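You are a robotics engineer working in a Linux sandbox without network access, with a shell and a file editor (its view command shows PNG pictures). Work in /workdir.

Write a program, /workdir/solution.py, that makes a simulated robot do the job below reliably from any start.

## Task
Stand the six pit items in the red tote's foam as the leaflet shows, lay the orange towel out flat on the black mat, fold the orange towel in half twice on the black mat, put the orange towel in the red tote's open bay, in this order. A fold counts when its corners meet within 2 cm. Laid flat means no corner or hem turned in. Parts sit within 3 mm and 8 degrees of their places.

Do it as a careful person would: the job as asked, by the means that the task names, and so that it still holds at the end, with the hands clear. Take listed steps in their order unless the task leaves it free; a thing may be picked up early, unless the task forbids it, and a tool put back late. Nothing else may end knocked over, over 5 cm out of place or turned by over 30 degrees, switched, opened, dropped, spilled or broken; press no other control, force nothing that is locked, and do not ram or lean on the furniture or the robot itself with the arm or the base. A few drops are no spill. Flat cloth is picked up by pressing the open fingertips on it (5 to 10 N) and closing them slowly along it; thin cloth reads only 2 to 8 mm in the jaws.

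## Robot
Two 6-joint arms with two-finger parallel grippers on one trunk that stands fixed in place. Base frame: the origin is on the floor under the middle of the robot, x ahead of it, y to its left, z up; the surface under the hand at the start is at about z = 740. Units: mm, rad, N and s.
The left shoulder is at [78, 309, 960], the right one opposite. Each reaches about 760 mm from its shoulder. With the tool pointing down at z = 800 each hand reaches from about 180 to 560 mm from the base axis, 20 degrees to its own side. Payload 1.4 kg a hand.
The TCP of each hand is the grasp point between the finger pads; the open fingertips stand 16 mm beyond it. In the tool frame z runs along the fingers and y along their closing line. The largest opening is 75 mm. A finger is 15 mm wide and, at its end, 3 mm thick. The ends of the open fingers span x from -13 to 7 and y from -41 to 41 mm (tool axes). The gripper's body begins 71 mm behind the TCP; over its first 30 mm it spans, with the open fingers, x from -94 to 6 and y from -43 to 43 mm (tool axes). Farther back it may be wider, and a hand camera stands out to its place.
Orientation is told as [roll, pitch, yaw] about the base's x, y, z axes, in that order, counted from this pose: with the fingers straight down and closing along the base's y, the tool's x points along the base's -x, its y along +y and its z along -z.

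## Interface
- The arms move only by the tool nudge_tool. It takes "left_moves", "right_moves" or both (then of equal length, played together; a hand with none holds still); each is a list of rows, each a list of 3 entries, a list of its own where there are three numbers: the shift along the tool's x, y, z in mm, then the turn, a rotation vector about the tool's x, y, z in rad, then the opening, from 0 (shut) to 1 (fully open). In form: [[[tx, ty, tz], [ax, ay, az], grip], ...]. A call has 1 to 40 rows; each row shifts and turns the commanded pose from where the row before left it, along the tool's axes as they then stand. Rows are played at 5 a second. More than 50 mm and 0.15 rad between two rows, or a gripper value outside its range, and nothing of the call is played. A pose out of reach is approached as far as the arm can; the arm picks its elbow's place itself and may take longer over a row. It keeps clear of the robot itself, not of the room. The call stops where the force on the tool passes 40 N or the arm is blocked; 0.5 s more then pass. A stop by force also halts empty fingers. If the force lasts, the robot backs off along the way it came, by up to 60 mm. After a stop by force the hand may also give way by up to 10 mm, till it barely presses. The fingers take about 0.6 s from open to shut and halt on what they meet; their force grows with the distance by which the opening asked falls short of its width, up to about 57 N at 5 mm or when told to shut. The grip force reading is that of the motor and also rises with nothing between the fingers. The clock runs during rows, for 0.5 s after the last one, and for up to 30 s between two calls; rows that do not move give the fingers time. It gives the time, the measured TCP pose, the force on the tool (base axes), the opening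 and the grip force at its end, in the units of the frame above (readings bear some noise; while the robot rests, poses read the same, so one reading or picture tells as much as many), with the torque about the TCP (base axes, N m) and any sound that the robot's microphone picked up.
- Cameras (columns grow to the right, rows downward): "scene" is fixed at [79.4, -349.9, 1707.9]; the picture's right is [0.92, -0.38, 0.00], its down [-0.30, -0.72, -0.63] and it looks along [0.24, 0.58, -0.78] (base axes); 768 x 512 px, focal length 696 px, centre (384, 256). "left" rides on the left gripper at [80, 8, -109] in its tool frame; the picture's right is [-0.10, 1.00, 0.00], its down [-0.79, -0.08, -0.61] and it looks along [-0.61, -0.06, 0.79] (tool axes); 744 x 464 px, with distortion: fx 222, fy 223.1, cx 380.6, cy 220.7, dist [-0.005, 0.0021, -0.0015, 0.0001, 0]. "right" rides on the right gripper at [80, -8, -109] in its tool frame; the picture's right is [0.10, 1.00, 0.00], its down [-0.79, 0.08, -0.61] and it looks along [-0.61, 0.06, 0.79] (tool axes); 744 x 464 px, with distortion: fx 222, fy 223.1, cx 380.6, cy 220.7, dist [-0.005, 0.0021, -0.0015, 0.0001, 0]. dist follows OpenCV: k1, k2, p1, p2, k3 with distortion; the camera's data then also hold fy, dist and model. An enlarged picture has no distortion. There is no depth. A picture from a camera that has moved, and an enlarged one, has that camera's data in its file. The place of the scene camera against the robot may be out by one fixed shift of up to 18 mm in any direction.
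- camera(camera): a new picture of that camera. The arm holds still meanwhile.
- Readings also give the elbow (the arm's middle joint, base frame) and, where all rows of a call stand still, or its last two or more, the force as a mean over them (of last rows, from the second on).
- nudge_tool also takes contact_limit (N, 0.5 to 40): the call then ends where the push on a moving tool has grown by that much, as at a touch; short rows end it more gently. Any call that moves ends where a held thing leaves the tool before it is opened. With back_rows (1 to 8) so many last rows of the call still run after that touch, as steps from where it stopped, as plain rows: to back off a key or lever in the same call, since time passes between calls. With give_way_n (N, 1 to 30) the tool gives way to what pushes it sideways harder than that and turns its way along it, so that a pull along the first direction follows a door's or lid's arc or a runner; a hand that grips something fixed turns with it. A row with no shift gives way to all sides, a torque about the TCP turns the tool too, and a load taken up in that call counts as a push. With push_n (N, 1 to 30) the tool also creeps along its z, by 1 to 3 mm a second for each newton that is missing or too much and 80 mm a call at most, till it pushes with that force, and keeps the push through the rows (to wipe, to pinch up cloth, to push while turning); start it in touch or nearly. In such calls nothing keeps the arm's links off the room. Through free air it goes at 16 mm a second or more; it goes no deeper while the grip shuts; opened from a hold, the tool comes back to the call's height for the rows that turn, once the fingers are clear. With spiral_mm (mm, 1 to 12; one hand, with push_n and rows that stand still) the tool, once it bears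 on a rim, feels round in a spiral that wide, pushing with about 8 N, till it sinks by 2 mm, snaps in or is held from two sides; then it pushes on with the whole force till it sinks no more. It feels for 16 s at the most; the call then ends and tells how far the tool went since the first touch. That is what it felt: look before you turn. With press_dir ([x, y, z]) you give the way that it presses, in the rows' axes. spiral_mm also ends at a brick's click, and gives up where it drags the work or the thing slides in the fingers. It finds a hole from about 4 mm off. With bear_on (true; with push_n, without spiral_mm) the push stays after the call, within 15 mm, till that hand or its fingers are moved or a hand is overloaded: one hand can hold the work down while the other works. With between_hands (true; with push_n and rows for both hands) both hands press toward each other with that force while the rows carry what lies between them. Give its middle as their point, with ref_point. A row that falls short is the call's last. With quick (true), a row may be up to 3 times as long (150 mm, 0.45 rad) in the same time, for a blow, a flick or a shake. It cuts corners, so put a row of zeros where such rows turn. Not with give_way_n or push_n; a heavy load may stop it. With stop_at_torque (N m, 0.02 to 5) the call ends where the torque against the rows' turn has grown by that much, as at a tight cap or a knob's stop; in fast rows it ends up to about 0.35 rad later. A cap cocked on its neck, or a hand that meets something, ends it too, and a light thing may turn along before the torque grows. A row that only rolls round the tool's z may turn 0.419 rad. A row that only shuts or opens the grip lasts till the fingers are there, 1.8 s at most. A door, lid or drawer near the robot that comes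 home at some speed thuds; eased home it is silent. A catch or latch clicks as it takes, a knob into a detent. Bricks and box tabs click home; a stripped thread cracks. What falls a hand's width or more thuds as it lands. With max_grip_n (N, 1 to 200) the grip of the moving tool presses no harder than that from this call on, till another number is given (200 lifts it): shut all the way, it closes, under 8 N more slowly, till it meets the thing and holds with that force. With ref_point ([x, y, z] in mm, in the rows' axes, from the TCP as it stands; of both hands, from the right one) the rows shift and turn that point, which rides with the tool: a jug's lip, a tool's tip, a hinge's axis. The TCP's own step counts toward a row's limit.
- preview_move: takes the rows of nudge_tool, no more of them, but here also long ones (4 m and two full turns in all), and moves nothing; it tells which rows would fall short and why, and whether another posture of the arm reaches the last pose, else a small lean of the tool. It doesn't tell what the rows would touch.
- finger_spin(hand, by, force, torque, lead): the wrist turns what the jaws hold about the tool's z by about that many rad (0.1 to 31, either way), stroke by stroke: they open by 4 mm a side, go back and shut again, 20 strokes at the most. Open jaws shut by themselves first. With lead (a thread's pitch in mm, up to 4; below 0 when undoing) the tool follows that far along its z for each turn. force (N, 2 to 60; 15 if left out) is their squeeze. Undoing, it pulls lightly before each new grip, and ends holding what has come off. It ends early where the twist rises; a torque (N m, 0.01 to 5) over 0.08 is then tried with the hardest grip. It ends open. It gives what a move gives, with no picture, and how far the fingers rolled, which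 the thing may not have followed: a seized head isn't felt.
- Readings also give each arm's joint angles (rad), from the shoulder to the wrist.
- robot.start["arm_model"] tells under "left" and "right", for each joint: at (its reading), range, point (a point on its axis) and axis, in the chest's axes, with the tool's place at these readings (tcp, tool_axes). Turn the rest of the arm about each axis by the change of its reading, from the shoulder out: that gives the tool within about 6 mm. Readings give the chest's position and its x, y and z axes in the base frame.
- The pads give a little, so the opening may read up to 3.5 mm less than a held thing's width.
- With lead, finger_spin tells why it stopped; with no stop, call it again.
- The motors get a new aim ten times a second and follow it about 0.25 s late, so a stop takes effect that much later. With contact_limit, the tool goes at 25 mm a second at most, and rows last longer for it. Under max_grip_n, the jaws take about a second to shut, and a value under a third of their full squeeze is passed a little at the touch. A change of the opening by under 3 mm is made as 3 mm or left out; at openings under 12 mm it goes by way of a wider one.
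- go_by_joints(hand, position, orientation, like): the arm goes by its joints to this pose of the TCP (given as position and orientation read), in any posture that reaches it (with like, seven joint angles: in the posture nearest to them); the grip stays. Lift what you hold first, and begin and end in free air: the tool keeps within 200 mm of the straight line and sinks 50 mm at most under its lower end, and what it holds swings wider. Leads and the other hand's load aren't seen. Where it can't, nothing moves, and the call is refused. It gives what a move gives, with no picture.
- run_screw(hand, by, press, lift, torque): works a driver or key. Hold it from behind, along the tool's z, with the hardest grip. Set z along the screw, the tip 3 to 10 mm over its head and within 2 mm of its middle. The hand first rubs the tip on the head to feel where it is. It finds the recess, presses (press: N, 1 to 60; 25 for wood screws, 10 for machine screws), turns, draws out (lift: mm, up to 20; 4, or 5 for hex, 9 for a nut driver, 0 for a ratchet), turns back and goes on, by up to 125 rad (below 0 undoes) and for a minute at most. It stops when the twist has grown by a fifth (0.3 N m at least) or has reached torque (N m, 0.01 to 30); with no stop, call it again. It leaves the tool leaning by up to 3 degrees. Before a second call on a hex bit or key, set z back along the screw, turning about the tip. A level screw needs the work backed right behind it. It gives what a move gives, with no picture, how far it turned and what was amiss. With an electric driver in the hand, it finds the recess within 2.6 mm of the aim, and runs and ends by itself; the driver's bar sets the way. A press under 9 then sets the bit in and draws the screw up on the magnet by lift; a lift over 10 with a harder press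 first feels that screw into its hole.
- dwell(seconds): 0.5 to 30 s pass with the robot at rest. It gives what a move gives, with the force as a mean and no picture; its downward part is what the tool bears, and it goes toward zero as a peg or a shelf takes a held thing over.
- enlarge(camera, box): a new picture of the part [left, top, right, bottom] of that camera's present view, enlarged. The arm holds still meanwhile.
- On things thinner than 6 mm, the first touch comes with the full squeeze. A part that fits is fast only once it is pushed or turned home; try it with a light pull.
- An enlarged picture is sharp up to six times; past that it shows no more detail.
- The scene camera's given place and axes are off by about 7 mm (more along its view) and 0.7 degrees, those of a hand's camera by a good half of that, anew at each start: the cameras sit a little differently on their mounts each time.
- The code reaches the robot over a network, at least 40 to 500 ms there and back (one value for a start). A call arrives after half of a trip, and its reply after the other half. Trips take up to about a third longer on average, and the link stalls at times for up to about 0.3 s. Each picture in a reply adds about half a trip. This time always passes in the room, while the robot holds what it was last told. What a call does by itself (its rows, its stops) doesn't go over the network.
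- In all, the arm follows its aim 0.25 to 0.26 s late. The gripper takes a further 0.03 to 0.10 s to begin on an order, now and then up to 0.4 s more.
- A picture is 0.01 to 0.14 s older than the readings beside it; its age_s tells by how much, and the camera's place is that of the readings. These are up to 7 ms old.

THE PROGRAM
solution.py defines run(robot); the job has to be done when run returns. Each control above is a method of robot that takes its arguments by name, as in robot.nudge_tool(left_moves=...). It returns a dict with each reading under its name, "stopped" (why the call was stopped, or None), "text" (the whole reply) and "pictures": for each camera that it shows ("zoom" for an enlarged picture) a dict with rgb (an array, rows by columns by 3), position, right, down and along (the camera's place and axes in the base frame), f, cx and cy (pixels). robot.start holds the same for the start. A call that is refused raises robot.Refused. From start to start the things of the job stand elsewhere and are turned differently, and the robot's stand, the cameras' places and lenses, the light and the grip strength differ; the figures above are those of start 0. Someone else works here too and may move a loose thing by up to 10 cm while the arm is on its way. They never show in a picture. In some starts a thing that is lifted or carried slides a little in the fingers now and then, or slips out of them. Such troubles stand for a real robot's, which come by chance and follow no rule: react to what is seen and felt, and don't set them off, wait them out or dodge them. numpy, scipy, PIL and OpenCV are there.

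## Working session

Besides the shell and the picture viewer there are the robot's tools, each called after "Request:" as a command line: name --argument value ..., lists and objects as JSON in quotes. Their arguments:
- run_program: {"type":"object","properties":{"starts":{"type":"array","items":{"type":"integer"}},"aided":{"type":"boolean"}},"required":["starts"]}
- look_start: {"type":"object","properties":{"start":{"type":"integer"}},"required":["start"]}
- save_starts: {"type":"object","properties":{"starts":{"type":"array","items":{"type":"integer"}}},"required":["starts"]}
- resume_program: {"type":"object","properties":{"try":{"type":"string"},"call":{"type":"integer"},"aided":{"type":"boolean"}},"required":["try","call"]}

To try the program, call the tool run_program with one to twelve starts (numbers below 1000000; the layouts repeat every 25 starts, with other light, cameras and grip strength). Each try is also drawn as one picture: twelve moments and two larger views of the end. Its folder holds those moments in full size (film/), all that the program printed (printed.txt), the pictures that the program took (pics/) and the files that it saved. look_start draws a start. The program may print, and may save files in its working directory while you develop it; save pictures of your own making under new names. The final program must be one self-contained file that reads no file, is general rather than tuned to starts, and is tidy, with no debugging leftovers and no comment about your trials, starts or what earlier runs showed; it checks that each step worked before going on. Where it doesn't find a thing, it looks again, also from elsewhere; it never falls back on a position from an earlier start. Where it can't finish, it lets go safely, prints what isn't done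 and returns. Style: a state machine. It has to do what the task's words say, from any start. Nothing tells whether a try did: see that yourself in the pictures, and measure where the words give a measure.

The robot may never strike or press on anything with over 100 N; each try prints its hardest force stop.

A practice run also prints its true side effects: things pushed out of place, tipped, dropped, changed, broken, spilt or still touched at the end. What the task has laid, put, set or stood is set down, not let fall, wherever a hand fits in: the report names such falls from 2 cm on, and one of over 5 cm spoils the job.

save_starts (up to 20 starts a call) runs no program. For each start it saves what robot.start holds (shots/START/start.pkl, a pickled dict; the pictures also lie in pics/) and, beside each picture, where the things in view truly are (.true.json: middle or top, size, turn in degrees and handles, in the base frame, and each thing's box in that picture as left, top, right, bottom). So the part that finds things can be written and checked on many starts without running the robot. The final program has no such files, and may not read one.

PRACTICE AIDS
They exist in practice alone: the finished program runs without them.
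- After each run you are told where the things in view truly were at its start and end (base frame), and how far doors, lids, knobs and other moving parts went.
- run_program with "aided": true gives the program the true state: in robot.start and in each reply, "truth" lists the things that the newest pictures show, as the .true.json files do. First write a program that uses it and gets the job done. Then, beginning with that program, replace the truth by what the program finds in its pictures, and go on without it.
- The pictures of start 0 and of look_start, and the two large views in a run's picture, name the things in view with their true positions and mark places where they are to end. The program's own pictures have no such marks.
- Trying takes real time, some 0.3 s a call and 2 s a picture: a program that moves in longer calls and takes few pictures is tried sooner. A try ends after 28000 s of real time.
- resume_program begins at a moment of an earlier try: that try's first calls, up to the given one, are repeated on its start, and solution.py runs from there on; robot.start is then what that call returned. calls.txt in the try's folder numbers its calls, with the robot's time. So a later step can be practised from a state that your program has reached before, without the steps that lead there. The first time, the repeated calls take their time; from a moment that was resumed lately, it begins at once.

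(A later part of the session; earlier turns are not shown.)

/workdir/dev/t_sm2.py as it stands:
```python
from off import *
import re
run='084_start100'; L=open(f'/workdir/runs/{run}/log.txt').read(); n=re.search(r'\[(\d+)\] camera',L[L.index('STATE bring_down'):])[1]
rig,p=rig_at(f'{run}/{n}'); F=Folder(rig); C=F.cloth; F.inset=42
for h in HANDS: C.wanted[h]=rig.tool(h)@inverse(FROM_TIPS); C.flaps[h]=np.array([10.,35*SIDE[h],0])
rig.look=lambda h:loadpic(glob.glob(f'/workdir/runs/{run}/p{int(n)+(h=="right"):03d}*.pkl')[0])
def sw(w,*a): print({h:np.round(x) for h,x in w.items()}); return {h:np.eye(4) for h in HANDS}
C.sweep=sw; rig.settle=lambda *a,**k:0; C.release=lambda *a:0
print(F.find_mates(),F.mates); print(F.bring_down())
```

```bash
cd /workdir/dev; sed -i "s/STATE find_mates/STATE bring_down/" t_sm2.py; python3 t_sm2.py 2>&1 | cut -c1-220; python3 build.py ttrace.py full.py
```

```text
{'left': array([[-16., 135.,  62.]]), 'right': array([[  10., -176.,   62.]])}
<bound method Folder.bring_down of <lib.Folder object at 0x7f68c1a392b0>> {'left': Corner(place=array([-65.38302807, 170.        ]), inward=np.float64(-0.8132933203105658), angle=np.float64(1.6265866406211316), blunt=np.
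{'left': array([[-43., 135.,  45.]]), 'right': array([[ -17., -176.,   45.]])}
{'left': array([[-53., 135.,  26.]]), 'right': array([[ -27., -176.,   26.]])}
<bound method Folder.check_folds of <lib.Folder object at 0x7f68c1a392b0>>
```

Request:
run_program --starts '[125,129,136,126,128,142,131,134,143,138,140,145]' --aided true

```text
start 125: the program ran to its end; ended at 1398 s after 722 calls; force stops 0; side effects: pit oil on the floor; picture: runs/087_start125/film.png
truly, at the start (base frame, mm): yellow oil bottle middle [277.0, 306.0, 781.0], turned 70.0 degrees; blue cleaner bottle middle [281.0, 365.0, 778.0], turned -3.0 degrees; clear wheel tube middle [353.0, 208.0, 766.0], turned -60.0 degrees; green battery tin middle [374.0, 275.0, 759.0], turned 177.0 degrees; purple step gauge middle [484.0, 342.0, 756.0], turned -124.0 degrees; pink grease pot middle [277.0, 222.0, 759.0], turned 105.0 degrees; orange towel middle [374.0, 512.0, 767.0], its own corners [[292.0, 547.0, 745.0], [391.0, 441.0, 745.0], [310.0, 493.0, 765.0], [466.0, 610.0, 750.0]], 22% lying open; black mat top [385.0, 410.0, 742.0], turned -90.0 degrees; red tote's open bay top [421.0, 20.0, 744.0], turned -90.0 degrees; red tote middle [375.0, 20.0, 754.0], turned -90.0 degrees; black motor box middle [290.0, -220.0, 758.0], turned 7.0 degrees; shipping label middle [458.0, -255.0, 815.0], turned -90.0 degrees; yellow wheel box middle [298.0, -295.0, 755.0], turned -4.0 degrees; label feeder middle [496.0, -255.0, 777.0], turned -90.0 degrees; pit kit leaflet middle [678.0, 169.0, 873.0], turned -95.0 degrees
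truly, at the end (base frame, mm): blue cleaner bottle middle [175.0, 70.0, 778.0], turned -135.0 degrees; clear wheel tube middle [176.0, 31.0, 780.0], turned -108.0 degrees; green battery tin middle [183.0, -30.0, 771.0], turned 102.0 degrees; purple step gauge middle [199.0, 90.0, 770.0], turned -78.0 degrees; pink grease pot middle [375.0, -143.0, 754.0], turned -71.0 degrees; orange towel middle [373.0, 418.0, 745.0], its own corners [[225.0, 226.0, 747.0], [239.0, 616.0, 745.0], [511.0, 612.0, 749.0], [495.0, 215.0, 745.0]], 98% lying open; black mat top [385.0, 410.0, 742.0], turned -90.0 degrees; red tote's open bay top [328.0, 83.0, 745.0], turned -78.0 degrees; red tote middle [282.0, 72.0, 755.0], turned -78.0 degrees
truly, parts that move: brown carton left bottom flap turns from 90 (shut) to 0 (open) degrees: 0 at the start, 0 to 0 on the way, 0 at the end; brown carton front bottom flap turns from 90 (shut) to 0 (open) degrees: 0 at the start, 0 to 0 on the way, 0 at the end; brown carton left wall turns from 90 (shut) to 0 (open) degrees: 2 at the start, 2 to 2 on the way, 2 at the end; second window handle turns from 0 (shut) to 90 (open) degrees: 0 at the start, 0 to 0 on the way, 0 at the end; brown carton left top flap turns from 90 (shut) to 0 (open) degrees: 0 at the start, 0 to 0 on the way, 0 at the end; brown carton front top flap turns from 90 (shut) to 0 (open) degrees: 0 at the start, 0 to 0 on the way, 0 at the end
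Not done: fold the towel; fold the towel again; put the towel in the bay.
real 3114 s

start 129: the program ran to its end; ended at 1341 s after 684 calls; force stops 0; side effects: none; picture: runs/087_start129/film.png
truly, at the start (base frame, mm): yellow oil bottle middle [398.0, 262.0, 781.0], turned 93.0 degrees; blue cleaner bottle middle [275.0, 307.0, 778.0], turned -126.0 degrees; clear wheel tube middle [500.0, 234.0, 766.0], turned -123.0 degrees; green battery tin middle [432.0, 339.0, 759.0], turned 46.0 degrees; purple step gauge middle [295.0, 365.0, 756.0], turned 3.0 degrees; pink grease pot middle [347.0, 231.0, 759.0], turned -23.0 degrees; orange towel middle [374.0, 511.0, 767.0], its own corners [[292.0, 547.0, 745.0], [392.0, 441.0, 745.0], [311.0, 493.0, 765.0], [467.0, 610.0, 750.0]], 22% lying open; black mat top [385.0, 410.0, 742.0], turned -90.0 degrees; red tote's open bay top [422.0, 20.0, 744.0], turned -90.0 degrees; red tote middle [375.0, 20.0, 754.0], turned -90.0 degrees; black motor box middle [290.0, -220.0, 758.0], turned 7.0 degrees; shipping label middle [458.0, -255.0, 815.0], turned -90.0 degrees; yellow wheel box middle [298.0, -295.0, 755.0], turned -4.0 degrees; label feeder middle [496.0, -255.0, 777.0], turned -90.0 degrees
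truly, at the end (base frame, mm): yellow oil bottle middle [260.0, 114.0, 793.0], turned 83.0 degrees; blue cleaner bottle middle [261.0, 63.0, 790.0], turned -171.0 degrees; clear wheel tube middle [260.0, 10.0, 778.0], turned 177.0 degrees; green battery tin middle [260.0, -57.0, 771.0], turned -90.0 degrees; purple step gauge middle [302.0, 56.0, 768.0], turned -90.0 degrees; pink grease pot middle [303.0, -38.0, 771.0], turned 3.0 degrees; orange towel middle [337.0, 243.0, 766.0], its own corners [[367.0, 181.0, 757.0], [282.0, 233.0, 745.0], [354.0, 336.0, 745.0], [290.0, 250.0, 806.0]], 20% lying open; black mat top [385.0, 410.0, 742.0], turned -90.0 degrees; red tote's open bay top [427.0, 21.0, 744.0], turned -90.0 degrees; red tote middle [381.0, 21.0, 754.0], turned -90.0 degrees; pit kit leaflet middle [679.0, 166.0, 873.0], turned -88.0 degrees
truly, parts that move: brown carton left bottom flap turns from 90 (shut) to 0 (open) degrees: 0 at the start, 0 to 0 on the way, 0 at the end; brown carton front bottom flap turns from 90 (shut) to 0 (open) degrees: 0 at the start, 0 to 0 on the way, 0 at the end; brown carton left wall turns from 90 (shut) to 0 (open) degrees: 2 at the start, 2 to 2 on the way, 2 at the end; brown carton left top flap turns from 90 (shut) to 0 (open) degrees: 0 at the start, 0 to 0 on the way, 0 at the end; brown carton front top flap turns from 90 (shut) to 0 (open) degrees: 0 at the start, 0 to 0 on the way, 0 at the end; second window handle turns from 0 (shut) to 90 (open) degrees: 0 at the start, 0 to 0 on the way, 0 at the end
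Setback: the lower corners are not in sight.
Not done: lay the towel flat; fold the towel; fold the towel again; put the towel in the bay.
real 3205 s

start 136: the program ran to its end; ended at 448 s after 275 calls; force stops 0; side effects: none; picture: runs/087_start136/film.png
truly, at the start (base frame, mm): yellow oil bottle middle [294.0, 328.0, 781.0], turned 159.0 degrees; blue cleaner bottle middle [474.0, 242.0, 778.0], turned -24.0 degrees; clear wheel tube middle [554.0, 192.0, 766.0], turned -65.0 degrees; green battery tin middle [415.0, 239.0, 759.0], turned -103.0 degrees; purple step gauge middle [330.0, 244.0, 756.0], turned 128.0 degrees; pink grease pot middle [476.0, 299.0, 759.0], turned -146.0 degrees; orange towel middle [374.0, 511.0, 767.0], its own corners [[292.0, 547.0, 745.0], [392.0, 441.0, 745.0], [311.0, 493.0, 765.0], [467.0, 610.0, 750.0]], 22% lying open; black mat top [385.0, 410.0, 742.0], turned -90.0 degrees; red tote's open bay top [422.0, 20.0, 744.0], turned -90.0 degrees; red tote middle [375.0, 20.0, 754.0], turned -90.0 degrees; black motor box middle [290.0, -220.0, 758.0], turned 7.0 degrees; shipping label middle [458.0, -255.0, 815.0], turned -90.0 degrees; yellow wheel box middle [298.0, -295.0, 755.0], turned -4.0 degrees; label feeder middle [496.0, -255.0, 777.0], turned -90.0 degrees
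truly, at the end (base frame, mm): yellow oil bottle middle [258.0, 108.0, 793.0], turned 142.0 degrees; blue cleaner bottle middle [259.0, 58.0, 790.0], turned -68.0 degrees; clear wheel tube middle [260.0, 5.0, 778.0], turned -126.0 degrees; green battery tin middle [260.0, -61.0, 771.0], turned -89.0 degrees; purple step gauge middle [300.0, 51.0, 768.0], turned -90.0 degrees; pink grease pot middle [302.0, -44.0, 771.0], turned -130.0 degrees; orange towel middle [322.0, 375.0, 750.0], its own corners [[231.0, 227.0, 751.0], [397.0, 582.0, 753.0], [319.0, 454.0, 745.0], [311.0, 149.0, 748.0]], 59% lying open; black mat top [385.0, 410.0, 742.0], turned -90.0 degrees; red tote's open bay top [426.0, 18.0, 744.0], turned -89.0 degrees; white shell box middle [345.0, -380.0, 774.0], turned 0.0 degrees; yellow wheel box middle [298.0, -295.0, 755.0], turned -4.0 degrees; black motor box middle [290.0, -220.0, 758.0], turned 7.0 degrees; brown carton left bottom flap middle [295.0, -525.0, 748.0], turned to 0.0 degrees (shut 90.0, open 0.0); brown carton front bottom flap middle [291.0, -560.0, 742.0], turned to 0.0 degrees (shut 90.0, open 0.0); shipping label middle [458.0, -255.0, 815.0], turned -90.0 degrees; brown carton left wall middle [380.0, -525.0, 748.0], turned to 2.0 degrees (shut 90.0, open 0.0)
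truly, parts that move: brown carton left bottom flap turns from 90 (shut) to 0 (open) degrees: 0 at the start, 0 to 0 on the way, 0 at the end; brown carton front bottom flap turns from 90 (shut) to 0 (open) degrees: 0 at the start, 0 to 0 on the way, 0 at the end; brown carton left wall turns from 90 (shut) to 0 (open) degrees: 2 at the start, 2 to 2 on the way, 2 at the end
Setback: the clear wheel tube is not where it was seen.
Setback: the left arm does not reach.
Setback: the left arm does not reach.
Setback: the clear wheel tube is not where it was seen.
Setback: the left arm does not reach.
Setback: the left arm does not reach.
Setback: the left arm does not reach.
Setback: the left arm does not reach.
Setback: the left arm does not reach.
Setback: the left arm does not reach.
Setback: the left arm does not reach.
Setback: the left arm does not reach.
Setback: the left arm does not reach.
Setback: the left arm does not reach.
Setback: the left arm does not reach.
Setback: the left arm does not reach.
Setback: the left arm does not reach.
Setback: the left arm does not reach.
Setback: the left arm does not reach.
Setback: the left arm does not reach.
Setback: the left arm does not reach.
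Setback: the left arm does not reach.
Setback: the left arm does not reach.
Setback: the left arm does not reach.
Not done: lay the towel flat; fold the towel; fold the towel again; put the towel in the bay.
real 1218 s

start 126: the program ran to its end; ended at 875 s after 484 calls; force stops 0; side effects: none; picture: runs/087_start126/film.png
truly, at the start (base frame, mm): yellow oil bottle middle [413.0, 93.0, 781.0], turned 48.0 degrees; blue cleaner bottle middle [525.0, 49.0, 778.0], turned -31.0 degrees; clear wheel tube middle [455.0, 0.0, 766.0], turned -134.0 degrees; green battery tin middle [492.0, 180.0, 759.0], turned -11.0 degrees; purple step gauge middle [408.0, 18.0, 756.0], turned -91.0 degrees; pink grease pot middle [289.0, 36.0, 759.0], turned -20.0 degrees; orange towel middle [433.0, 266.0, 767.0], its own corners [[349.0, 308.0, 745.0], [451.0, 195.0, 745.0], [368.0, 248.0, 761.0], [529.0, 362.0, 749.0]], 22% lying open; black mat top [435.0, 160.0, 742.0], turned -90.0 degrees; red tote's open bay top [471.0, -230.0, 744.0], turned -90.0 degrees; black motor box middle [340.0, -470.0, 758.0], turned 7.0 degrees; yellow wheel box middle [348.0, -545.0, 755.0], turned -4.0 degrees; shipping label middle [508.0, -505.0, 815.0], turned -90.0 degrees; red tote middle [425.0, -230.0, 754.0], turned -90.0 degrees; white shell box middle [395.0, -630.0, 774.0], turned 0.0 degrees; label feeder middle [546.0, -505.0, 777.0], turned -90.0 degrees; brown carton left bottom flap middle [345.0, -775.0, 748.0], turned to 0.0 degrees (shut 90.0, open 0.0)
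truly, at the end (base frame, mm): blue cleaner bottle middle [305.0, -188.0, 790.0], turned -61.0 degrees; clear wheel tube middle [305.0, -242.0, 778.0], turned -163.0 degrees; green battery tin middle [305.0, -308.0, 771.0], turned 90.0 degrees; purple step gauge middle [347.0, -196.0, 768.0], turned -90.0 degrees; pink grease pot middle [346.0, -290.0, 771.0], turned -80.0 degrees; orange towel middle [475.0, -221.0, 756.0], its own corners [[412.0, -133.0, 769.0], [417.0, -122.0, 748.0], [418.0, -120.0, 753.0], [415.0, -119.0, 767.0]], 27% lying open; black mat top [435.0, 160.0, 742.0], turned -90.0 degrees; red tote's open bay top [472.0, -230.0, 744.0], turned -90.0 degrees; red tote middle [425.0, -230.0, 754.0], turned -90.0 degrees; shipping label middle [508.0, -505.0, 815.0], turned -90.0 degrees; label feeder middle [546.0, -505.0, 777.0], turned -90.0 degrees; black motor box middle [340.0, -470.0, 758.0], turned 7.0 degrees; yellow wheel box middle [348.0, -545.0, 755.0], turned -4.0 degrees; pit kit leaflet middle [790.0, -152.0, 873.0], turned -96.0 degrees; white shell box middle [395.0, -630.0, 774.0], turned 0.0 degrees
truly, parts that move: brown carton left bottom flap turns from 90 (shut) to 0 (open) degrees: 0 at the start, 0 to 0 on the way, 0 at the end
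The pit kit is packed.
real 2177 s

start 128: the program ran to its end; ended at 640 s after 523 calls; force stops 0; side effects: none; picture: runs/087_start128/film.png
truly, at the start (base frame, mm): yellow oil bottle middle [509.0, 101.0, 781.0], turned -39.0 degrees; blue cleaner bottle middle [441.0, 123.0, 778.0], turned 15.0 degrees; clear wheel tube middle [567.0, 47.0, 766.0], turned -61.0 degrees; green battery tin middle [308.0, 168.0, 759.0], turned 118.0 degrees; purple step gauge middle [334.0, -5.0, 756.0], turned 116.0 degrees; pink grease pot middle [354.0, 104.0, 759.0], turned -4.0 degrees; orange towel middle [467.0, 226.0, 769.0], its own corners [[385.0, 270.0, 745.0], [477.0, 152.0, 745.0], [413.0, 222.0, 804.0], [565.0, 315.0, 745.0]], 21% lying open; black mat top [435.0, 160.0, 742.0], turned -90.0 degrees; red tote's open bay top [471.0, -230.0, 744.0], turned -90.0 degrees; red tote middle [425.0, -230.0, 754.0], turned -90.0 degrees
truly, at the end (base frame, mm): yellow oil bottle middle [305.0, -139.0, 793.0], turned -40.0 degrees; blue cleaner bottle middle [305.0, -189.0, 790.0], turned 166.0 degrees; clear wheel tube middle [305.0, -243.0, 778.0], turned -105.0 degrees; green battery tin middle [305.0, -308.0, 771.0], turned -90.0 degrees; purple step gauge middle [347.0, -196.0, 768.0], turned -90.0 degrees; pink grease pot middle [347.0, -290.0, 771.0], turned -45.0 degrees; orange towel middle [467.0, 226.0, 769.0], its own corners [[385.0, 270.0, 745.0], [477.0, 152.0, 745.0], [413.0, 221.0, 805.0], [565.0, 315.0, 745.0]], 22% lying open; black mat top [435.0, 160.0, 742.0], turned -90.0 degrees; red tote's open bay top [472.0, -230.0, 744.0], turned -90.0 degrees; red tote middle [426.0, -230.0, 754.0], turned -90.0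 degrees; black motor box middle [340.0, -470.0, 758.0], turned 7.0 degrees; shipping label middle [508.0, -505.0, 815.0], turned -90.0 degrees; yellow wheel box middle [348.0, -545.0, 755.0], turned -4.0 degrees; pit kit leaflet middle [739.0, -164.0, 873.0], turned -87.0 degrees; label feeder middle [546.0, -505.0, 777.0], turned -90.0 degrees
Setback: the pink grease pot is not where it was seen.
Setback: the pink grease pot is not where it was seen.
Setback: the pink grease pot is not where it was seen.
Setback: the pink grease pot is not where it was seen.
Setback: the pink grease pot is not where it was seen.
Setback: the pink grease pot is not where it was seen.
Setback: the pink grease pot is not where it was seen.
Setback: the pink grease pot is not where it was seen.
Setback: the pink grease pot is not where it was seen.
Setback: the pink grease pot is not where it was seen.
Setback: the pink grease pot is not where it was seen.
Not done: stand the pink grease pot in the foam; lay the towel flat; fold the towel; fold the towel again; put the towel in the bay.
real 1663 s

start 142: the program ran to its end; ended at 1427 s after 745 calls; force stops 0; side effects: none; picture: runs/087_start142/film.png
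truly, at the start (base frame, mm): yellow oil bottle middle [370.0, -5.0, 781.0], turned -99.0 degrees; blue cleaner bottle middle [531.0, 86.0, 778.0], turned 116.0 degrees; clear wheel tube middle [473.0, -9.0, 766.0], turned 51.0 degrees; green battery tin middle [256.0, -33.0, 758.0], turned -82.0 degrees; purple step gauge middle [416.0, 57.0, 756.0], turned -159.0 degrees; pink grease pot middle [412.0, 121.0, 759.0], turned -107.0 degrees; orange towel middle [425.0, 252.0, 767.0], its own corners [[341.0, 292.0, 745.0], [444.0, 181.0, 745.0], [363.0, 239.0, 765.0], [520.0, 349.0, 749.0]], 21% lying open; black mat top [435.0, 160.0, 742.0], turned -90.0 degrees; red tote's open bay top [471.0, -230.0, 744.0], turned -90.0 degrees; red tote middle [425.0, -230.0, 754.0], turned -90.0 degrees
truly, at the end (base frame, mm): yellow oil bottle middle [326.0, -125.0, 793.0], turned -118.0 degrees; blue cleaner bottle middle [323.0, -175.0, 790.0], turned 83.0 degrees; clear wheel tube middle [320.0, -229.0, 778.0], turned 110.0 degrees; green battery tin middle [318.0, -294.0, 771.0], turned 87.0 degrees; purple step gauge middle [365.0, -184.0, 768.0], turned -93.0 degrees; pink grease pot middle [360.0, -279.0, 771.0], turned -169.0 degrees; orange towel middle [402.0, -23.0, 762.0], its own corners [[443.0, 2.0, 745.0], [399.0, 83.0, 745.0], [393.0, 36.0, 778.0], [334.0, -101.0, 772.0]], 24% lying open; black mat top [435.0, 160.0, 742.0], turned -90.0 degrees; red tote's open bay top [488.0, -225.0, 744.0], turned -93.0 degrees; red tote middle [441.0, -223.0, 754.0], turned -93.0 degrees; pit kit leaflet middle [771.0, -101.0, 873.0], turned -102.0 degrees
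Not done: lay the towel flat; fold the towel; fold the towel again; put the towel in the bay.
real 3246 s

start 131: the program did not end by itself; ended at 476 s after 313 calls; force stops 0; side effects: pit towel is still touched; picture: runs/087_start131/film.png
truly, at the start (base frame, mm): yellow oil bottle middle [468.0, -137.0, 781.0], turned 44.0 degrees; blue cleaner bottle middle [479.0, -77.0, 778.0], turned -105.0 degrees; clear wheel tube middle [402.0, -82.0, 766.0], turned -17.0 degrees; green battery tin middle [443.0, -27.0, 759.0], turned -45.0 degrees; purple step gauge middle [341.0, -36.0, 756.0], turned 45.0 degrees; pink grease pot middle [556.0, -104.0, 759.0], turned -19.0 degrees; orange towel middle [626.0, 98.0, 767.0], its own corners [[593.0, 181.0, 745.0], [589.0, 35.0, 745.0], [568.0, 129.0, 765.0], [761.0, 102.0, 750.0]], 22% lying open; black mat top [562.0, 18.0, 742.0], turned -135.0 degrees; red tote's open bay top [312.0, -284.0, 744.0], turned -135.0 degrees; red tote middle [279.0, -251.0, 754.0], turned -135.0 degrees; pit kit leaflet middle [575.0, -389.0, 873.0], turned -131.0 degrees; shipping label middle [144.0, -504.0, 815.0], turned -135.0 degrees; label feeder middle [171.0, -531.0, 777.0], turned -135.0 degrees
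truly, at the end (base frame, mm): yellow oil bottle middle [287.0, -115.0, 793.0], turned -32.0 degrees; blue cleaner bottle middle [252.0, -151.0, 790.0], turned -90.0 degrees; clear wheel tube middle [213.0, -189.0, 778.0], turned 107.0 degrees; green battery tin middle [167.0, -236.0, 771.0], turned -135.0 degrees; purple step gauge middle [276.0, -185.0, 768.0], turned -135.0 degrees; pink grease pot middle [211.0, -253.0, 771.0], turned 71.0 degrees; orange towel middle [622.0, 115.0, 768.0], its own corners [[587.0, 197.0, 772.0], [590.0, 48.0, 745.0], [555.0, 146.0, 756.0], [755.0, 92.0, 745.0]], 21% lying open; black mat top [562.0, 18.0, 742.0], turned -135.0 degrees; red tote's open bay top [341.0, -298.0, 744.0], turned -135.0 degrees; shipping label middle [144.0, -504.0, 815.0], turned -135.0 degrees; label feeder middle [171.0, -531.0, 777.0], turned -135.0 degrees; red tote middle [308.0, -266.0, 754.0], turned -135.0 degrees; white shell box middle [-25.0, -513.0, 774.0], turned -45.0 degrees; pit kit leaflet middle [575.0, -389.0, 873.0], turned -131.0 degrees

start 134: the program ran to its end; ended at 655 s after 416 calls; force stops 0; side effects: pit towel on the floor; picture: runs/087_start134/film.png
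truly, at the start (base frame, mm): yellow oil bottle middle [516.0, -78.0, 781.0], turned 30.0 degrees; blue cleaner bottle middle [446.0, -113.0, 778.0], turned -125.0 degrees; clear wheel tube middle [436.0, 63.0, 766.0], turned 22.0 degrees; green battery tin middle [528.0, -18.0, 759.0], turned -42.0 degrees; purple step gauge middle [347.0, -32.0, 756.0], turned -122.0 degrees; pink grease pot middle [405.0, -61.0, 759.0], turned -141.0 degrees; orange towel middle [626.0, 98.0, 767.0], its own corners [[593.0, 181.0, 745.0], [589.0, 35.0, 745.0], [568.0, 129.0, 765.0], [761.0, 102.0, 750.0]], 22% lying open; black mat top [562.0, 18.0, 742.0], turned -135.0 degrees; red tote's open bay top [312.0, -284.0, 744.0], turned -135.0 degrees; red tote middle [279.0, -251.0, 754.0], turned -135.0 degrees; shipping label middle [144.0, -504.0, 815.0], turned -135.0 degrees
truly, at the end (base frame, mm): yellow oil bottle middle [286.0, -114.0, 793.0], turned -45.0 degrees; blue cleaner bottle middle [250.0, -150.0, 790.0], turned -141.0 degrees; clear wheel tube middle [212.0, -187.0, 778.0], turned -9.0 degrees; green battery tin middle [166.0, -235.0, 771.0], turned 45.0 degrees; purple step gauge middle [275.0, -184.0, 768.0], turned -135.0 degrees; pink grease pot middle [207.0, -251.0, 771.0], turned -126.0 degrees; orange towel middle [510.0, 319.0, 22.0], its own corners [[453.0, 388.0, 24.0], [510.0, 237.0, 3.0], [496.0, 354.0, 3.0], [362.0, 310.0, 6.0]], 28% lying open; black mat top [562.0, 18.0, 742.0], turned -135.0 degrees; red tote's open bay top [338.0, -297.0, 744.0], turned -135.0 degrees; shipping label middle [144.0, -504.0, 815.0], turned -135.0 degrees; label feeder middle [171.0, -531.0, 777.0], turned -135.0 degrees; red tote middle [306.0, -264.0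, 754.0], turned -135.0 degrees
truly, parts that move: second window handle turns from 0 (shut) to 90 (open) degrees: 0 at the start, 0 to 0 on the way, 0 at the end
Setback: the towel is not in sight.
Setback: the towel is not in sight.
Setback: the towel is not in sight.
Setback: the towel is not in sight.
Setback: the towel is not in sight.
Setback: the towel is not in sight.
Setback: the towel is not in sight.
Setback: the towel is not in sight.
Setback: the towel is not in sight.
Setback: the towel is not in sight.
Setback: the towel is not in sight.
Setback: the towel is not in sight.
Setback: the towel is not in sight.
Setback: the towel is not in sight.
Setback: the towel is not in sight.
Setback: the towel is not in sight.
Setback: the towel is not in sight.
Setback: the towel is not in sight.
Setback: the towel is not in sight.
Setback: the towel is not in sight.
Not done: lay the towel flat; fold the towel; fold the towel again; put the towel in the bay.
real 1392 s

start 143: the program ran to its end; ended at 1061 s after 650 calls; force stops 0; side effects: none; picture: runs/087_start143/film.png
truly, at the start (base frame, mm): yellow oil bottle middle [546.0, 124.0, 781.0], turned -89.0 degrees; blue cleaner bottle middle [463.0, 18.0, 778.0], turned -94.0 degrees; clear wheel tube middle [488.0, 121.0, 766.0], turned 49.0 degrees; green battery tin middle [644.0, -18.0, 759.0], turned 145.0 degrees; purple step gauge middle [416.0, 96.0, 756.0], turned -122.0 degrees; pink grease pot middle [536.0, 44.0, 759.0], turned 158.0 degrees; orange towel middle [472.0, 264.0, 767.0], its own corners [[390.0, 308.0, 745.0], [486.0, 192.0, 745.0], [407.0, 249.0, 768.0], [571.0, 355.0, 749.0]], 22% lying open; black mat top [535.0, 160.0, 742.0], turned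 -90.0 degrees; red tote's open bay top [571.0, -230.0, 744.0], turned -90.0 degrees; red tote middle [525.0, -230.0, 754.0], turned -90.0 degrees
truly, at the end (base frame, mm): yellow oil bottle middle [413.0, -140.0, 793.0], turned -136.0 degrees; blue cleaner bottle middle [412.0, -190.0, 790.0], turned -33.0 degrees; clear wheel tube middle [412.0, -244.0, 778.0], turned 33.0 degrees; green battery tin middle [412.0, -310.0, 771.0], turned 90.0 degrees; purple step gauge middle [453.0, -197.0, 768.0], turned -90.0 degrees; pink grease pot middle [453.0, -292.0, 771.0], turned 128.0 degrees; orange towel middle [584.0, -216.0, 756.0], its own corners [[534.0, -110.0, 772.0], [534.0, -121.0, 768.0], [519.0, -141.0, 766.0], [531.0, -108.0, 767.0]], 28% lying open; black mat top [535.0, 160.0, 742.0], turned -90.0 degrees; red tote's open bay top [578.0, -233.0, 744.0], turned -90.0 degrees; red tote middle [531.0, -233.0, 754.0], turned -90.0 degrees; shipping label middle [608.0, -505.0, 815.0], turned -90.0 degrees; black motor box middle [440.0, -470.0, 758.0], turned 7.0 degrees; label feeder middle [646.0, -505.0, 777.0], turned -90.0 degrees; yellow wheel box middle [448.0, -545.0, 755.0], turned -4.0 degrees; white shell box middle [495.0, -630.0, 774.0], turned 0.0 degrees; pit kit leaflet middle [884.0, -161.0, 873.0], turned -92.0 degrees
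Setback: the yellow oil bottle is not seated.
Setback: the lower corners are not in sight.
The pit kit is packed.
real 2538 s

start 138: the program ran to its end; ended at 1455 s after 822 calls; force stops 0; side effects: none; picture: runs/087_start138/film.png
truly, at the start (base frame, mm): yellow oil bottle middle [401.0, -118.0, 781.0], turned -67.0 degrees; blue cleaner bottle middle [475.0, -156.0, 778.0], turned -69.0 degrees; clear wheel tube middle [430.0, -252.0, 766.0], turned -56.0 degrees; green battery tin middle [634.0, -163.0, 759.0], turned -132.0 degrees; purple step gauge middle [498.0, -80.0, 756.0], turned 131.0 degrees; pink grease pot middle [486.0, -276.0, 759.0], turned 135.0 degrees; orange towel middle [626.0, -44.0, 767.0], its own corners [[593.0, 39.0, 745.0], [589.0, -106.0, 745.0], [568.0, -13.0, 765.0], [761.0, -40.0, 750.0]], 22% lying open; black mat top [562.0, -124.0, 742.0], turned -135.0 degrees; red tote's open bay top [312.0, -425.0, 744.0], turned -135.0 degrees; red tote middle [279.0, -392.0, 754.0], turned -135.0 degrees
truly, at the end (base frame, mm): yellow oil bottle middle [288.0, -255.0, 793.0], turned -82.0 degrees; blue cleaner bottle middle [252.0, -291.0, 790.0], turned -84.0 degrees; clear wheel tube middle [215.0, -329.0, 778.0], turned -23.0 degrees; green battery tin middle [168.0, -375.0, 771.0], turned -135.0 degrees; purple step gauge middle [278.0, -325.0, 768.0], turned -135.0 degrees; pink grease pot middle [210.0, -393.0, 771.0], turned 119.0 degrees; orange towel middle [525.0, -206.0, 766.0], its own corners [[540.0, -163.0, 748.0], [453.0, -277.0, 747.0], [654.0, -225.0, 745.0], [505.0, -210.0, 744.0]], 21% lying open; black mat top [562.0, -124.0, 742.0], turned -135.0 degrees; red tote's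 open bay top [341.0, -438.0, 744.0], turned -135.0 degrees; red tote middle [308.0, -405.0, 754.0], turned -135.0 degrees
truly, parts that move: second window handle turns from 0 (shut) to 90 (open) degrees: 0 at the start, 0 to 0 on the way, 0 at the end
Setback: the left arm fell short (out of reach).
Setback: the left hand does not get the towel's corner.
Setback: the left hand does not get the towel's corner.
Setback: the corners of the fold do not meet.
Not done: lay the towel flat; fold the towel; fold the towel again; put the towel in the bay.
real 3187 s

start 140: the program ran to its end; ended at 1438 s after 822 calls; force stops 0; side effects: none; picture: runs/087_start140/film.png
truly, at the start (base frame, mm): yellow oil bottle middle [396.0, 13.0, 781.0], turned -159.0 degrees; blue cleaner bottle middle [287.0, 155.0, 778.0], turned 130.0 degrees; clear wheel tube middle [504.0, 9.0, 766.0], turned -54.0 degrees; green battery tin middle [305.0, -3.0, 759.0], turned 90.0 degrees; purple step gauge middle [400.0, 111.0, 756.0], turned -40.0 degrees; pink grease pot middle [321.0, 73.0, 759.0], turned -103.0 degrees; orange towel middle [351.0, 302.0, 768.0], its own corners [[266.0, 341.0, 745.0], [369.0, 232.0, 745.0], [288.0, 283.0, 767.0], [444.0, 395.0, 745.0]], 22% lying open; black mat top [385.0, 210.0, 742.0], turned -90.0 degrees; red tote's open bay top [421.0, -180.0, 744.0], turned -90.0 degrees; black motor box middle [290.0, -420.0, 758.0], turned 7.0 degrees; shipping label middle [458.0, -455.0, 815.0], turned -90.0 degrees; yellow wheel box middle [298.0, -495.0, 755.0], turned -4.0 degrees; white shell box middle [345.0, -580.0, 774.0], turned 0.0 degrees; label feeder middle [496.0, -455.0, 777.0], turned -90.0 degrees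; red tote middle [375.0, -180.0, 754.0], turned -90.0 degrees; brown carton left bottom flap middle [295.0, -725.0, 748.0], turned to 0.0 degrees (shut 90.0, open 0.0)
truly, at the end (base frame, mm): yellow oil bottle middle [237.0, -95.0, 793.0], turned -157.0 degrees; blue cleaner bottle middle [239.0, -144.0, 790.0], turned 101.0 degrees; clear wheel tube middle [240.0, -199.0, 778.0], turned 39.0 degrees; purple step gauge middle [281.0, -150.0, 768.0], turned -88.0 degrees; orange towel middle [371.0, 90.0, 766.0], its own corners [[385.0, 74.0, 746.0], [386.0, 136.0, 744.0], [272.0, 29.0, 745.0], [315.0, 126.0, 785.0]], 24% lying open; black mat top [385.0, 210.0, 742.0], turned -90.0 degrees; red tote's open bay top [406.0, -181.0, 744.0], turned -88.0 degrees
truly, parts that move: brown carton left bottom flap turns from 90 (shut) to 0 (open) degrees: 0 at the start, 0 to 0 on the way, 0 at the end; second window handle turns from 0 (shut) to 90 (open) degrees: 0 at the start, 0 to 0 on the way, 0 at the end
Setback: the left arm fell short (stopped in row 7 (left hand): the held thing left the tool; the commanded pose is now the measured one).
Setback: the purple step gauge is not where it was seen.
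Setback: the purple step gauge is not where it was seen.
Setback: the pink grease pot is not where it was seen.
Setback: the pink grease pot is not where it was seen.
Setback: the towel clings to the fingers.
Setback: the left hand does not hold the towel.
Setback: the towel clings to the fingers.
Setback: the right hand does not hold the towel.
Setback: the right hand does not hold the towel.
Not done: lay the towel flat; fold the towel; fold the towel again; put the towel in the bay.
real 3197 s

start 145: the program ran to its end; ended at 1395 s after 772 calls; force stops 0; side effects: none; picture: runs/087_start145/film.png
truly, at the start (base frame, mm): yellow oil bottle middle [543.0, -394.0, 781.0], turned -125.0 degrees; blue cleaner bottle middle [448.0, -311.0, 778.0], turned -6.0 degrees; clear wheel tube middle [299.0, -308.0, 766.0], turned 149.0 degrees; green battery tin middle [365.0, -380.0, 759.0], turned -121.0 degrees; purple step gauge middle [352.0, -235.0, 756.0], turned -132.0 degrees; pink grease pot middle [437.0, -438.0, 759.0], turned 127.0 degrees; orange towel middle [524.0, -179.0, 767.0], its own corners [[483.0, -95.0, 745.0], [493.0, -245.0, 745.0], [463.0, -153.0, 766.0], [659.0, -166.0, 754.0]], 22% lying open; black mat top [491.0, -265.0, 742.0], turned -135.0 degrees; red tote's open bay top [241.0, -567.0, 744.0], turned -135.0 degrees; red tote middle [209.0, -534.0, 754.0], turned -135.0 degrees; pit kit leaflet middle [559.0, -622.0, 873.0], turned -144.0 degrees
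truly, at the end (base frame, mm): yellow oil bottle middle [188.0, -422.0, 793.0], turned 162.0 degrees; blue cleaner bottle middle [154.0, -458.0, 790.0], turned -79.0 degrees; clear wheel tube middle [116.0, -496.0, 778.0], turned 75.0 degrees; green battery tin middle [71.0, -544.0, 771.0], turned 46.0 degrees; purple step gauge middle [180.0, -492.0, 768.0], turned -134.0 degrees; pink grease pot middle [113.0, -560.0, 771.0], turned 70.0 degrees; orange towel middle [463.0, -267.0, 751.0], its own corners [[491.0, -246.0, 752.0], [460.0, -116.0, 745.0], [538.0, -153.0, 775.0], [462.0, -508.0, 765.0]], 59% lying open; black mat top [491.0, -265.0, 742.0], turned -135.0 degrees; red tote's open bay top [244.0, -604.0, 744.0], turned -134.0 degrees; pit kit leaflet middle [559.0, -622.0, 873.0], turned -144.0 degrees; red tote middle [211.0, -572.0, 754.0], turned -134.0 degrees
truly, parts that move: second window handle turns from 0 (shut) to 90 (open) degrees: 0 at the start, 0 to 0 on the way, 0 at the end; second window sash turns from 0 (shut) to 80 (open) degrees: 0 at the start, 0 to 0 on the way, 0 at the end
Setback: the blue cleaner bottle is not seated.
Setback: the left arm fell short (out of reach).
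Setback: the left arm fell short (out of reach).
Setback: the corners of the fold do not meet.
Not done: lay the towel flat; fold the towel; fold the towel again; put the towel in the bay.
real 3144 s
```

```bash
cd /workdir/dev; cat V; ./V 087_start125 087_start129 2>&1 | cut -c1-230 | head -90
```

```text
#!/bin/bash
for s in "$@"; do echo "==== $s"; ./T $s 200 | sed -n '/STATE inspect/,$p' | grep -v "STATE inspect\|STATE choose\|^TOWEL\|steered\|PINCH\|corner \[\|NEAT\|LAY" | sed 's/ call.*//;s/STATE //' | tr '\n' ' ' | sed 's/ BOX/\n/g' | sed -E 's/ \(-?[0-9]+,-?[0-9]+ ([3-9]|[0-9][0-9])\.[0-9]\)//g' | awk '$0!=p{print} {p=$0}'| cut -c1-260; done
==== 087_start125
 0.23 [ 19 106] [214 189] (-73,83 11.8T) (27,224 2.4) (-8,-18 0.8) trail 
 0.41 [21 27] [399 174] (-113,-107 0.9) (15,209 0.2T) (117,22 3.2T) (-3,-171 1.3T) take_pair  SPAN 353.38 lay_out 
 0.35 [-82 3] [399 153] (-160,-169 0.2) (-159,196 2.4T) (-14,24 0.0T) (-19,-198 0.0T) take_pair  SPAN 341.72 lay_out 
 0.35 [-85 4] [390 145] (-149,199 2.0T) (-11,11 0.2T) (-57,-1 1.6) (-29,-194 0.0T) trail 
 0.45 [-15 -67] [416 182] (-150,47 1.3) (27,21 0.0T) (131,-98 1.0) trail 
 0.53 [ 5 -26] [445 180] (-136,-203 10.3T) (98,178 0.9T) trail 
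 0.58 [ -8 -22] [465 185] (104,186 1.7T) take_pair  SPAN 389.52 draw_out 
 0.82 [ 83 -62] [438 328] (-144,-14 0.0T) (234,-220 2.1) (100,-311 0.0T) take_pair  SPAN 312.75 lay_out 
 0.87 [6 2] [398 279] (-148,187 0.4T) (124,211 1.5T) (140,-186 0.0T) trail 
 0.43 [-43 2] [369 230] (99,163 10.8T) (18,-197 2.5T) take_pair  SPAN 295.52 draw_out 
 0.88 [ 63 -51] [400 277] (-58,-240 0.0T) (-41,148 0.4T) (205,138 0.7T) (194,-243 0.0T) take_pair  SPAN 331.05 lay_out 
 0.92 [-16 5] [398 282] (-165,-186 0.3T) (-150,200 1.3T) (123,199 0.7T) (98,-199 0.0T) take_pair  SPAN 340.67 lay_out 
 0.91 [-16 5] [394 279] (114,-190 8.4T) (-158,-183 0.0T) (-152,199 1.0T) (121,200 0.5T) take_pair  SPAN 344.28 lay_out 
 0.92 [-20 9] [396 283] (101,-191 2.9T) (-170,-180 0.0T) (-153,204 1.2T) (124,202 0.7T) take_pair  SPAN 352.27 lay_out 
 0.91 [-20 10] [390 280] (-161,-171 0.1) (-147,213 1.1T) (128,197 0.3T) take_pair  SPAN 348.35 lay_out 
 0.91 [-19 7] [391 280] (-161,-174 0.2) (-146,208 1.0T) (128,195 0.4T) (99,-172 2.8) take_pair  SPAN 337.46 draw_out 
 0.94 [ 49 -61] [409 279] (-60,-258 0.4T) (-106,125 0.0T) (169,154 1.8T) (200,-239 0.2T) (63,-257 1.1) take_pair  SPAN 335.4 lay_out 
 0.94 [-11 9] [399 284] (-161,-183 0.1T) (-146,204 1.2T) (129,205 1.2T) (110,-195 0.0T) Not done: fold the towel; fold the towel again; put the towel in the bay. 
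==== 087_start129
 0.23 [ 19 107] [214 190] (-73,83 8.1T) (-94,148 6.8T) (26,223 2.2) (-8,-18 0.8) trail 
 0.41 [12 32] [392 172] (-106,-94 0.7) (22,191 0.0T) (109,22 17.0T) (-43,-169 0.0T) take_pair  SPAN 328.41 draw_out 
 0.60 [ 49 -19] [390 271] (-110,-161 0.0T) (107,152 1.8T) (156,-218 2.4T) take_pair  SPAN 450.22 draw_out 
 0.53 [122 5] [413 246] (-67,-77 0.0T) take_pair  SPAN 205.89 draw_out 
 0.59 [ 33 -127] [252 375] (-20,-223 0.1T) (-159,-11 0.0T) (194,-0 1.3) take_pair  SPAN 241.95 draw_out 
 0.31 [140 -81] [347 177] (105,29 0.0T) trail 
 0.40 [18 -9] [395 155] (-83,-187 2.2) (-9,153 5.9T) take_pair  SPAN 274.0 draw_out 
 0.41 [109 -53] [372 187] (102,-239 2.6T) trail 
 0.40 [31 -4] [396 143] (-49,-189 1.9T) trail 
 0.42 [ 20 -16] [402 151] (-37,-209 0.2) (57,-207 0.0T) take_pair  SPAN 386.96 draw_out 
 0.84 [ 37 -63] [408 282] (-116,130 0.0T) take_pair  SPAN 472.79 draw_out 
 0.57 [ 55 -11] [471 220] (-62,-100 0.0T) (-29,99 0.2T) (123,221 3.9T) (177,205 1.1) take_pair  SPAN 196.46 draw_out 
 0.87 [ 35 -103] [279 409] (-177,-224 0.4T) (-148,52 0.1T) (199,3 1.9) take_pair  SPAN 336.37 draw_out 
 0.74 [ 47 -28] [395 246] (-39,-224 0.0T) (-58,170 0.0T) (173,-191 2.7) (130,-228 10.6T) take_pair  SPAN 329.63 lay_out 
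 0.96 [-13 -5] [400 282] (-146,-196 0.0T) (-150,193 0.9T) (125,195 1.0T) (109,-204 0.4T) take_hem lay_under find_mates Setback: the lower corners are not in sight. recover 
 0.43 [ -0 -17] [406 154] (-83,164 0.0T) (-41,182 2.2T) (68,188 2.4) trail 
 0.43 [36 -2] [420 150] (-122,-145 10.5T) (174,157 1.4) (-33,-210 1.2) take_pair  SPAN 280.9 draw_out 
 0.55 [ 59 -31] [405 240] (-88,-161 0.0T) (117,155 1.0) (141,-252 2.0) take_pair  SPAN 327.69 Not done: lay the towel flat; fold the towel; fold the towel again; put the towel in the bay. 
```

```bash
cd /workdir/runs; grep -E "GAP" 087*/log.txt | cut -c1-160; tail -5 087_start131/log.txt | cut -c1-300; tail -3 087_start131/printed.txt | cut -c1-400; tail -3 087_start131/calls.txt | cut -c1-300; ls 087_start131 | grep -v pkl
```

```text
087_start126/log.txt:   GAP survey pairs [[-4, 18, 7], [1, 1, 6]] at [ -44. -213.    4.]
087_start126/log.txt:   GAP survey 9 [[1, 3, 6], [-1, 8, 20], [0, -1, 23]] at [-70. 173.   3.]
087_start126/log.txt:   GAP survey 14 [[1, 2, 5], [-2, 3, 19], [-5, -11, 21]] at [ -18. -282.    6.]
087_start138/log.txt:   GAP survey pairs [[2, 18, 9], [6, 7, 3]] at [-161. -179.    3.]
087_start138/log.txt:   GAP survey 12 [[5, 7, 2], [0, 0, 13], [-1, -4, 23]] at [-159.  202.    3.]
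087_start143/log.txt:   GAP survey pairs [[-6, 19, 5], [3, -10, 6]] at [ -75. -204.    3.]
087_start143/log.txt:   GAP survey 17 [[3, -1, 6], [6, -5, 18], [5, -17, 20]] at [-98. 197.   3.]
087_start143/log.txt:   GAP survey 35 [[12, 33, 1], [15, 20, 2], [15, 31, 6]] at [ -16. -301.   24.]
087_start145/log.txt:   GAP survey pairs [[3, 13, 4], [1, 2, 10]] at [-127. -176.   10.]
087_start145/log.txt:   GAP survey 21 [[0, 3, 8], [15, 15, 11], [9, 5, 23]] at [-139.  203.    3.]
  [310] nudge_tool lx4 p[639.9, 168.6, 788.9] F[-2.5, 0.1, 1.0] w52.1 g0.1  t=467.5 real=4.5  
  [311] nudge_tool lx2 p[642.2, 172.4, 785.3] F[-0.1, -0.4, 1.2] w52.1 g0.0  t=468.6 real=4.6  
  [312] nudge_tool lx2 p[643.5, 172.7, 783.3] F[-4.3, 0.9, 2.3] w52.1 g0.3  t=469.8 real=4.9  
  [313] nudge_tool lx27 p[637.2, 173.1, 781.5] F[1.3, -0.5, -3.1] w11.0 g39.4 max_grip_n=200 t=476.0 real=34.7  
  PINCH left [-55. 168.] closing 120.0 lean 24.0 width 11.0 tips [-58. 165.  21.] true [-52, -22, 31] [-40, -82, 14]
311 468.6 s nudge_tool
312 469.8 s nudge_tool
313 476.0 s nudge_tool
calls.txt
film
film.png
log.txt
pics
printed.txt
solution.py
```

```bash
cd /workdir/dev; free -m | head -2; cat /sys/fs/cgroup/memory.max /sys/fs/cgroup/memory.events 2>/dev/null; ./V 087_start136 087_start126 087_start142 087_start134 087_start143 2>&1 | cut -c1-200 | head -90
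```

```text
               total        used        free      shared  buff/cache   available
Mem:            3984         379        3094          13         767        3605
==== 087_start136
 0.23 [ 19 107] [214 190] (-8,-18 0.9) (-73,84 7.4T) (27,223 1.6) trail 
 0.43 [-55 65] [366 219] (-133,-87 1.6T) (-79,230 0.0T) (60,64 0.0T) (15,-88 0.0T) trail Setback: the left arm does not reach. recover Setback: the left arm does not reach. recover Setback: the left a
==== 087_start126
 0.23 [ 33 108] [202 193] (-1,-18 1.4) (-93,148 24.9T) (41,225 1.6) (99,209 8.8T) trail 
 0.37 [ 0 -5] [146 369] (-110,-160 0.0T) (-173,-60 1.4) (51,138 0.5T) (93,-19 1.8T) take_pair  SPAN 354.98 draw_out 
 0.61 [119 74] [378 276] (-73,-57 0.0T) (52,184 0.0T) (231,144 0.8T) (185,-147 0.0T) take_pair  SPAN 457.43 draw_out 
 0.51 [22 13] [493 206] (-78,-74 0.0T) (-78,59 0.0T) (100,263 15.8T) take_pair  SPAN 206.32 draw_out 
 0.76 [44 55] [283 353] (-113,-87 0.0T) (-133,193 0.0T) take_pair  SPAN 324.86 draw_out 
 0.68 [ 23 -14] [366 282] (-60,200 0.0T) (202,103 0.1T) trail 
 0.43 [ 20 -66] [164 453] (-128,-260 0.8T) (-158,-95 0.0T) (148,124 2.0T) take_pair  SPAN 315.9 lay_out 
 0.96 [-7 -0] [396 284] (-145,-190 0.0T) (-151,195 2.2T) (124,197 0.0T) (119,-197 0.4T) take_hem lay_under find_mates bring_down check_folds 
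 0.48 [ 8 -13] [407 142] (-46,-210 4.7T) (-66,184 2.6T) (66,190 0.4) (90,-211 2.8)  GAP survey pairs [[-4,18,7],[1,1,6]] at [ -44 -213 4] take_end carry_over check_folds 
 0.23 [-1 87] [195 140] (-66,-14 0.0) (-70,181 3.3T) (66,178 0.0) (75,-6 0.4)  GAP survey 9 [[1,3,6],[-1,8,20],[0,-1,23]] at [-70 173 3] take_ridge draw_into_bay check_bay 
 0.25 [ 40 -383] [205 143] (-35,-481 0.4) (-19,-276 1.1T) (120,-285 1.5) (106,-483 0.4)  GAP survey 14 [[1,2,5],[-2,3,19],[-5,-11,21]] at [ -18 -282 6] The pit kit is packed. 
==== 087_start142
 0.22 [23 94] [201 192] (-11,-29 0.9) (-72,72 9.2T) (-100,132 22.3T) (-40,178 2.7) (30,209 0.6) (91,195 7.6T) trail 
 0.45 [ 19 -11] [195 408] (-84,-198 0.0T) (145,138 2.5) (187,112 1.0T) take_pair  SPAN 289.89 draw_out 
 0.72 [ 92 134] [277 399] (-150,122 0.0T) (192,-81 0.5T) trail 
 0.46 [ 17 -44] [429 183] (-87,-245 2.3T) (-49,21 0.0T) (149,127 1.2) trail 
 0.44 [ 6 -50] [440 164] (-160,-122 0.0T) (36,93 2.9) trail 
 0.40 [ 40 -68] [166 429] (-100,-239 0.0) trail 
 0.52 [ 27 -22] [172 416] (-99,-202 3.7T) (-128,-51 1.9T) (162,154 0.5T) take_pair  SPAN 313.07 draw_out 
 0.66 [ 75 -84] [408 234] (-26,111 0.0T) (184,110 2.6) (209,102 1.6) (142,-241 2.2) take_pair  SPAN 280.53 draw_out 
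 0.66 [ 44 -55] [385 244] (62,-254 4.0T) (-79,-170 0.0) (-90,-112 1.4) (-19,156 0.0T) (199,102 2.1) take_pair  SPAN 292.59 lay_out 
 0.82 [-5 -2] [335 289] (-147,-166 0.0) (-143,165 0.2T) (127,166 0.0T) (141,-171 1.7) take_pair  SPAN 286.14 lay_out 
 0.82 [-15 6] [341 288] (-153,-163 0.0) (-142,176 1.0T) (119,173 0.0T) (132,-163 1.2) take_pair  SPAN 274.83 lay_out 
 0.81 [-12 2] [336 288] (-149,-166 0.0) (-147,171 0.7T) (116,168 0.0T) (133,-167 1.8) take_pair  SPAN 426.58 draw_out 
 0.56 [ 73 -40] [383 277] (-118,79 0.0T) (134,182 1.6T) take_pair  SPAN 295.18 lay_out 
 0.82 [-17 3] [349 293] (-151,-173 0.7) (-162,-147 1.8) (-149,177 0.0T) (120,178 1.0T) take_pair  SPAN 273.9 draw_out 
 0.59 [ 54 -54] [350 223] (-56,-165 2.0) (-10,134 0.0T) (188,87 2.6) take_pair  SPAN 237.57 draw_out 
 0.56 [ 125 -145] [342 248] (66,-318 9.5T) (-19,-5 0.0T) (194,-292 1.6) trail 
 0.41 [ 36 -61] [447 150] (-73,-259 1.0) (-115,-146 7.3T) (33,67 0.2) (138,138 4.3T) trail 
 0.45 [ 67 -15] [404 168] (-62,-175 0.1T) (79,127 9.2T) (122,183 0.0T) take_pair  SPAN 471.34 Not done: lay the towel flat; fold the towel; fold the towel again; put the towel in the bay. 
==== 087_start134
 0.24 [ 21 109] [213 192] (-72,81 8.9T) (-94,144 4.6T) (25,223 1.3) (94,119 2.4) trail Setback: the towel is not in sight. recover Setback: the towel is not in sight. recover Setback: the towel is not
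==== 087_start143
 0.23 [-30 103] [205 193] (-68,-19 0.3) (-126,89 12.6T) (-151,147 20.3T) (-16,220 0.5) (41,204 9.9T) trail 
 0.40 [-36 14] [393 153] (-103,-174 0.0T) (-171,-106 1.1) (-22,156 8.7T) take_pair  SPAN 349.6 draw_out 
 0.69 [66 35] [392 280] (157,-186 0.6T) (-111,-116 0.0T) (32,155 0.3T) (183,58 1.0) take_pair  SPAN 317.76 draw_out 
 0.63 [34 48] [396 242] (-114,-114 0.0T) (22,252 1.4T) trail 
 0.63 [ 19 -47] [419 255] (-105,-223 0.4T) (82,187 1.0) take_pair  SPAN 444.09 draw_out 
 0.72 [ 73 -16] [417 313] (-149,-72 0.0T) (60,240 0.4) take_pair  SPAN 319.93 lay_out 
 0.95 [-12 3] [398 282] (-145,-188 2.0T) (-159,195 0.0T) (112,206 0.0T) (115,-188 2.2T) take_pair  SPAN 316.45 lay_out 
 0.96 [-12 3] [398 282] (-146,-190 1.3T) (-158,194 0.0T) (114,206 0.0T) (117,-189 2.2T) take_hem lay_under find_mates Setback: the lower corners are not in sight. recover 
 0.55 [-20 -20] [401 168] (-75,-228 1.1T) (-110,172 0.0T) (46,178 0.3) (74,-214 2.1) take_pair  SPAN 332.42 lay_out 
 0.95 [-8 6] [400 283] (-151,-181 0.0T) (-147,197 2.2T) (122,205 0.0T) (124,-195 0.5T) take_hem lay_under find_mates bring_down check_folds 
 0.47 [-21 -5] [402 141] (-75,-196 1.4T) (-94,190 12.9T) (39,199 0.0) (61,-203 1.0)  GAP survey pairs [[-6,19,5],[3,-10,6]] at [ -75 -204 3] take_end carry_over check_folds 
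 0.24 [-25 100] [193 144] (-94,1 0.0) (-97,193 9.4T) (44,177 2.3) (47,5 0.0)  GAP survey 17 [[3,-1,6],[6,-5,18],[5,-17,20]] at [-98 197 3] take_ridge draw_into_bay check_bay 
 0.24 [ 54 -373] [208 142] (-20,-470 0.0) (2,-265 11.7T) (107,-480 2.6)  GAP survey 35 [[12,33,1],[15,20,2],[15,31,6]] at [ -16 -301 24] The pit kit is packed. 
```

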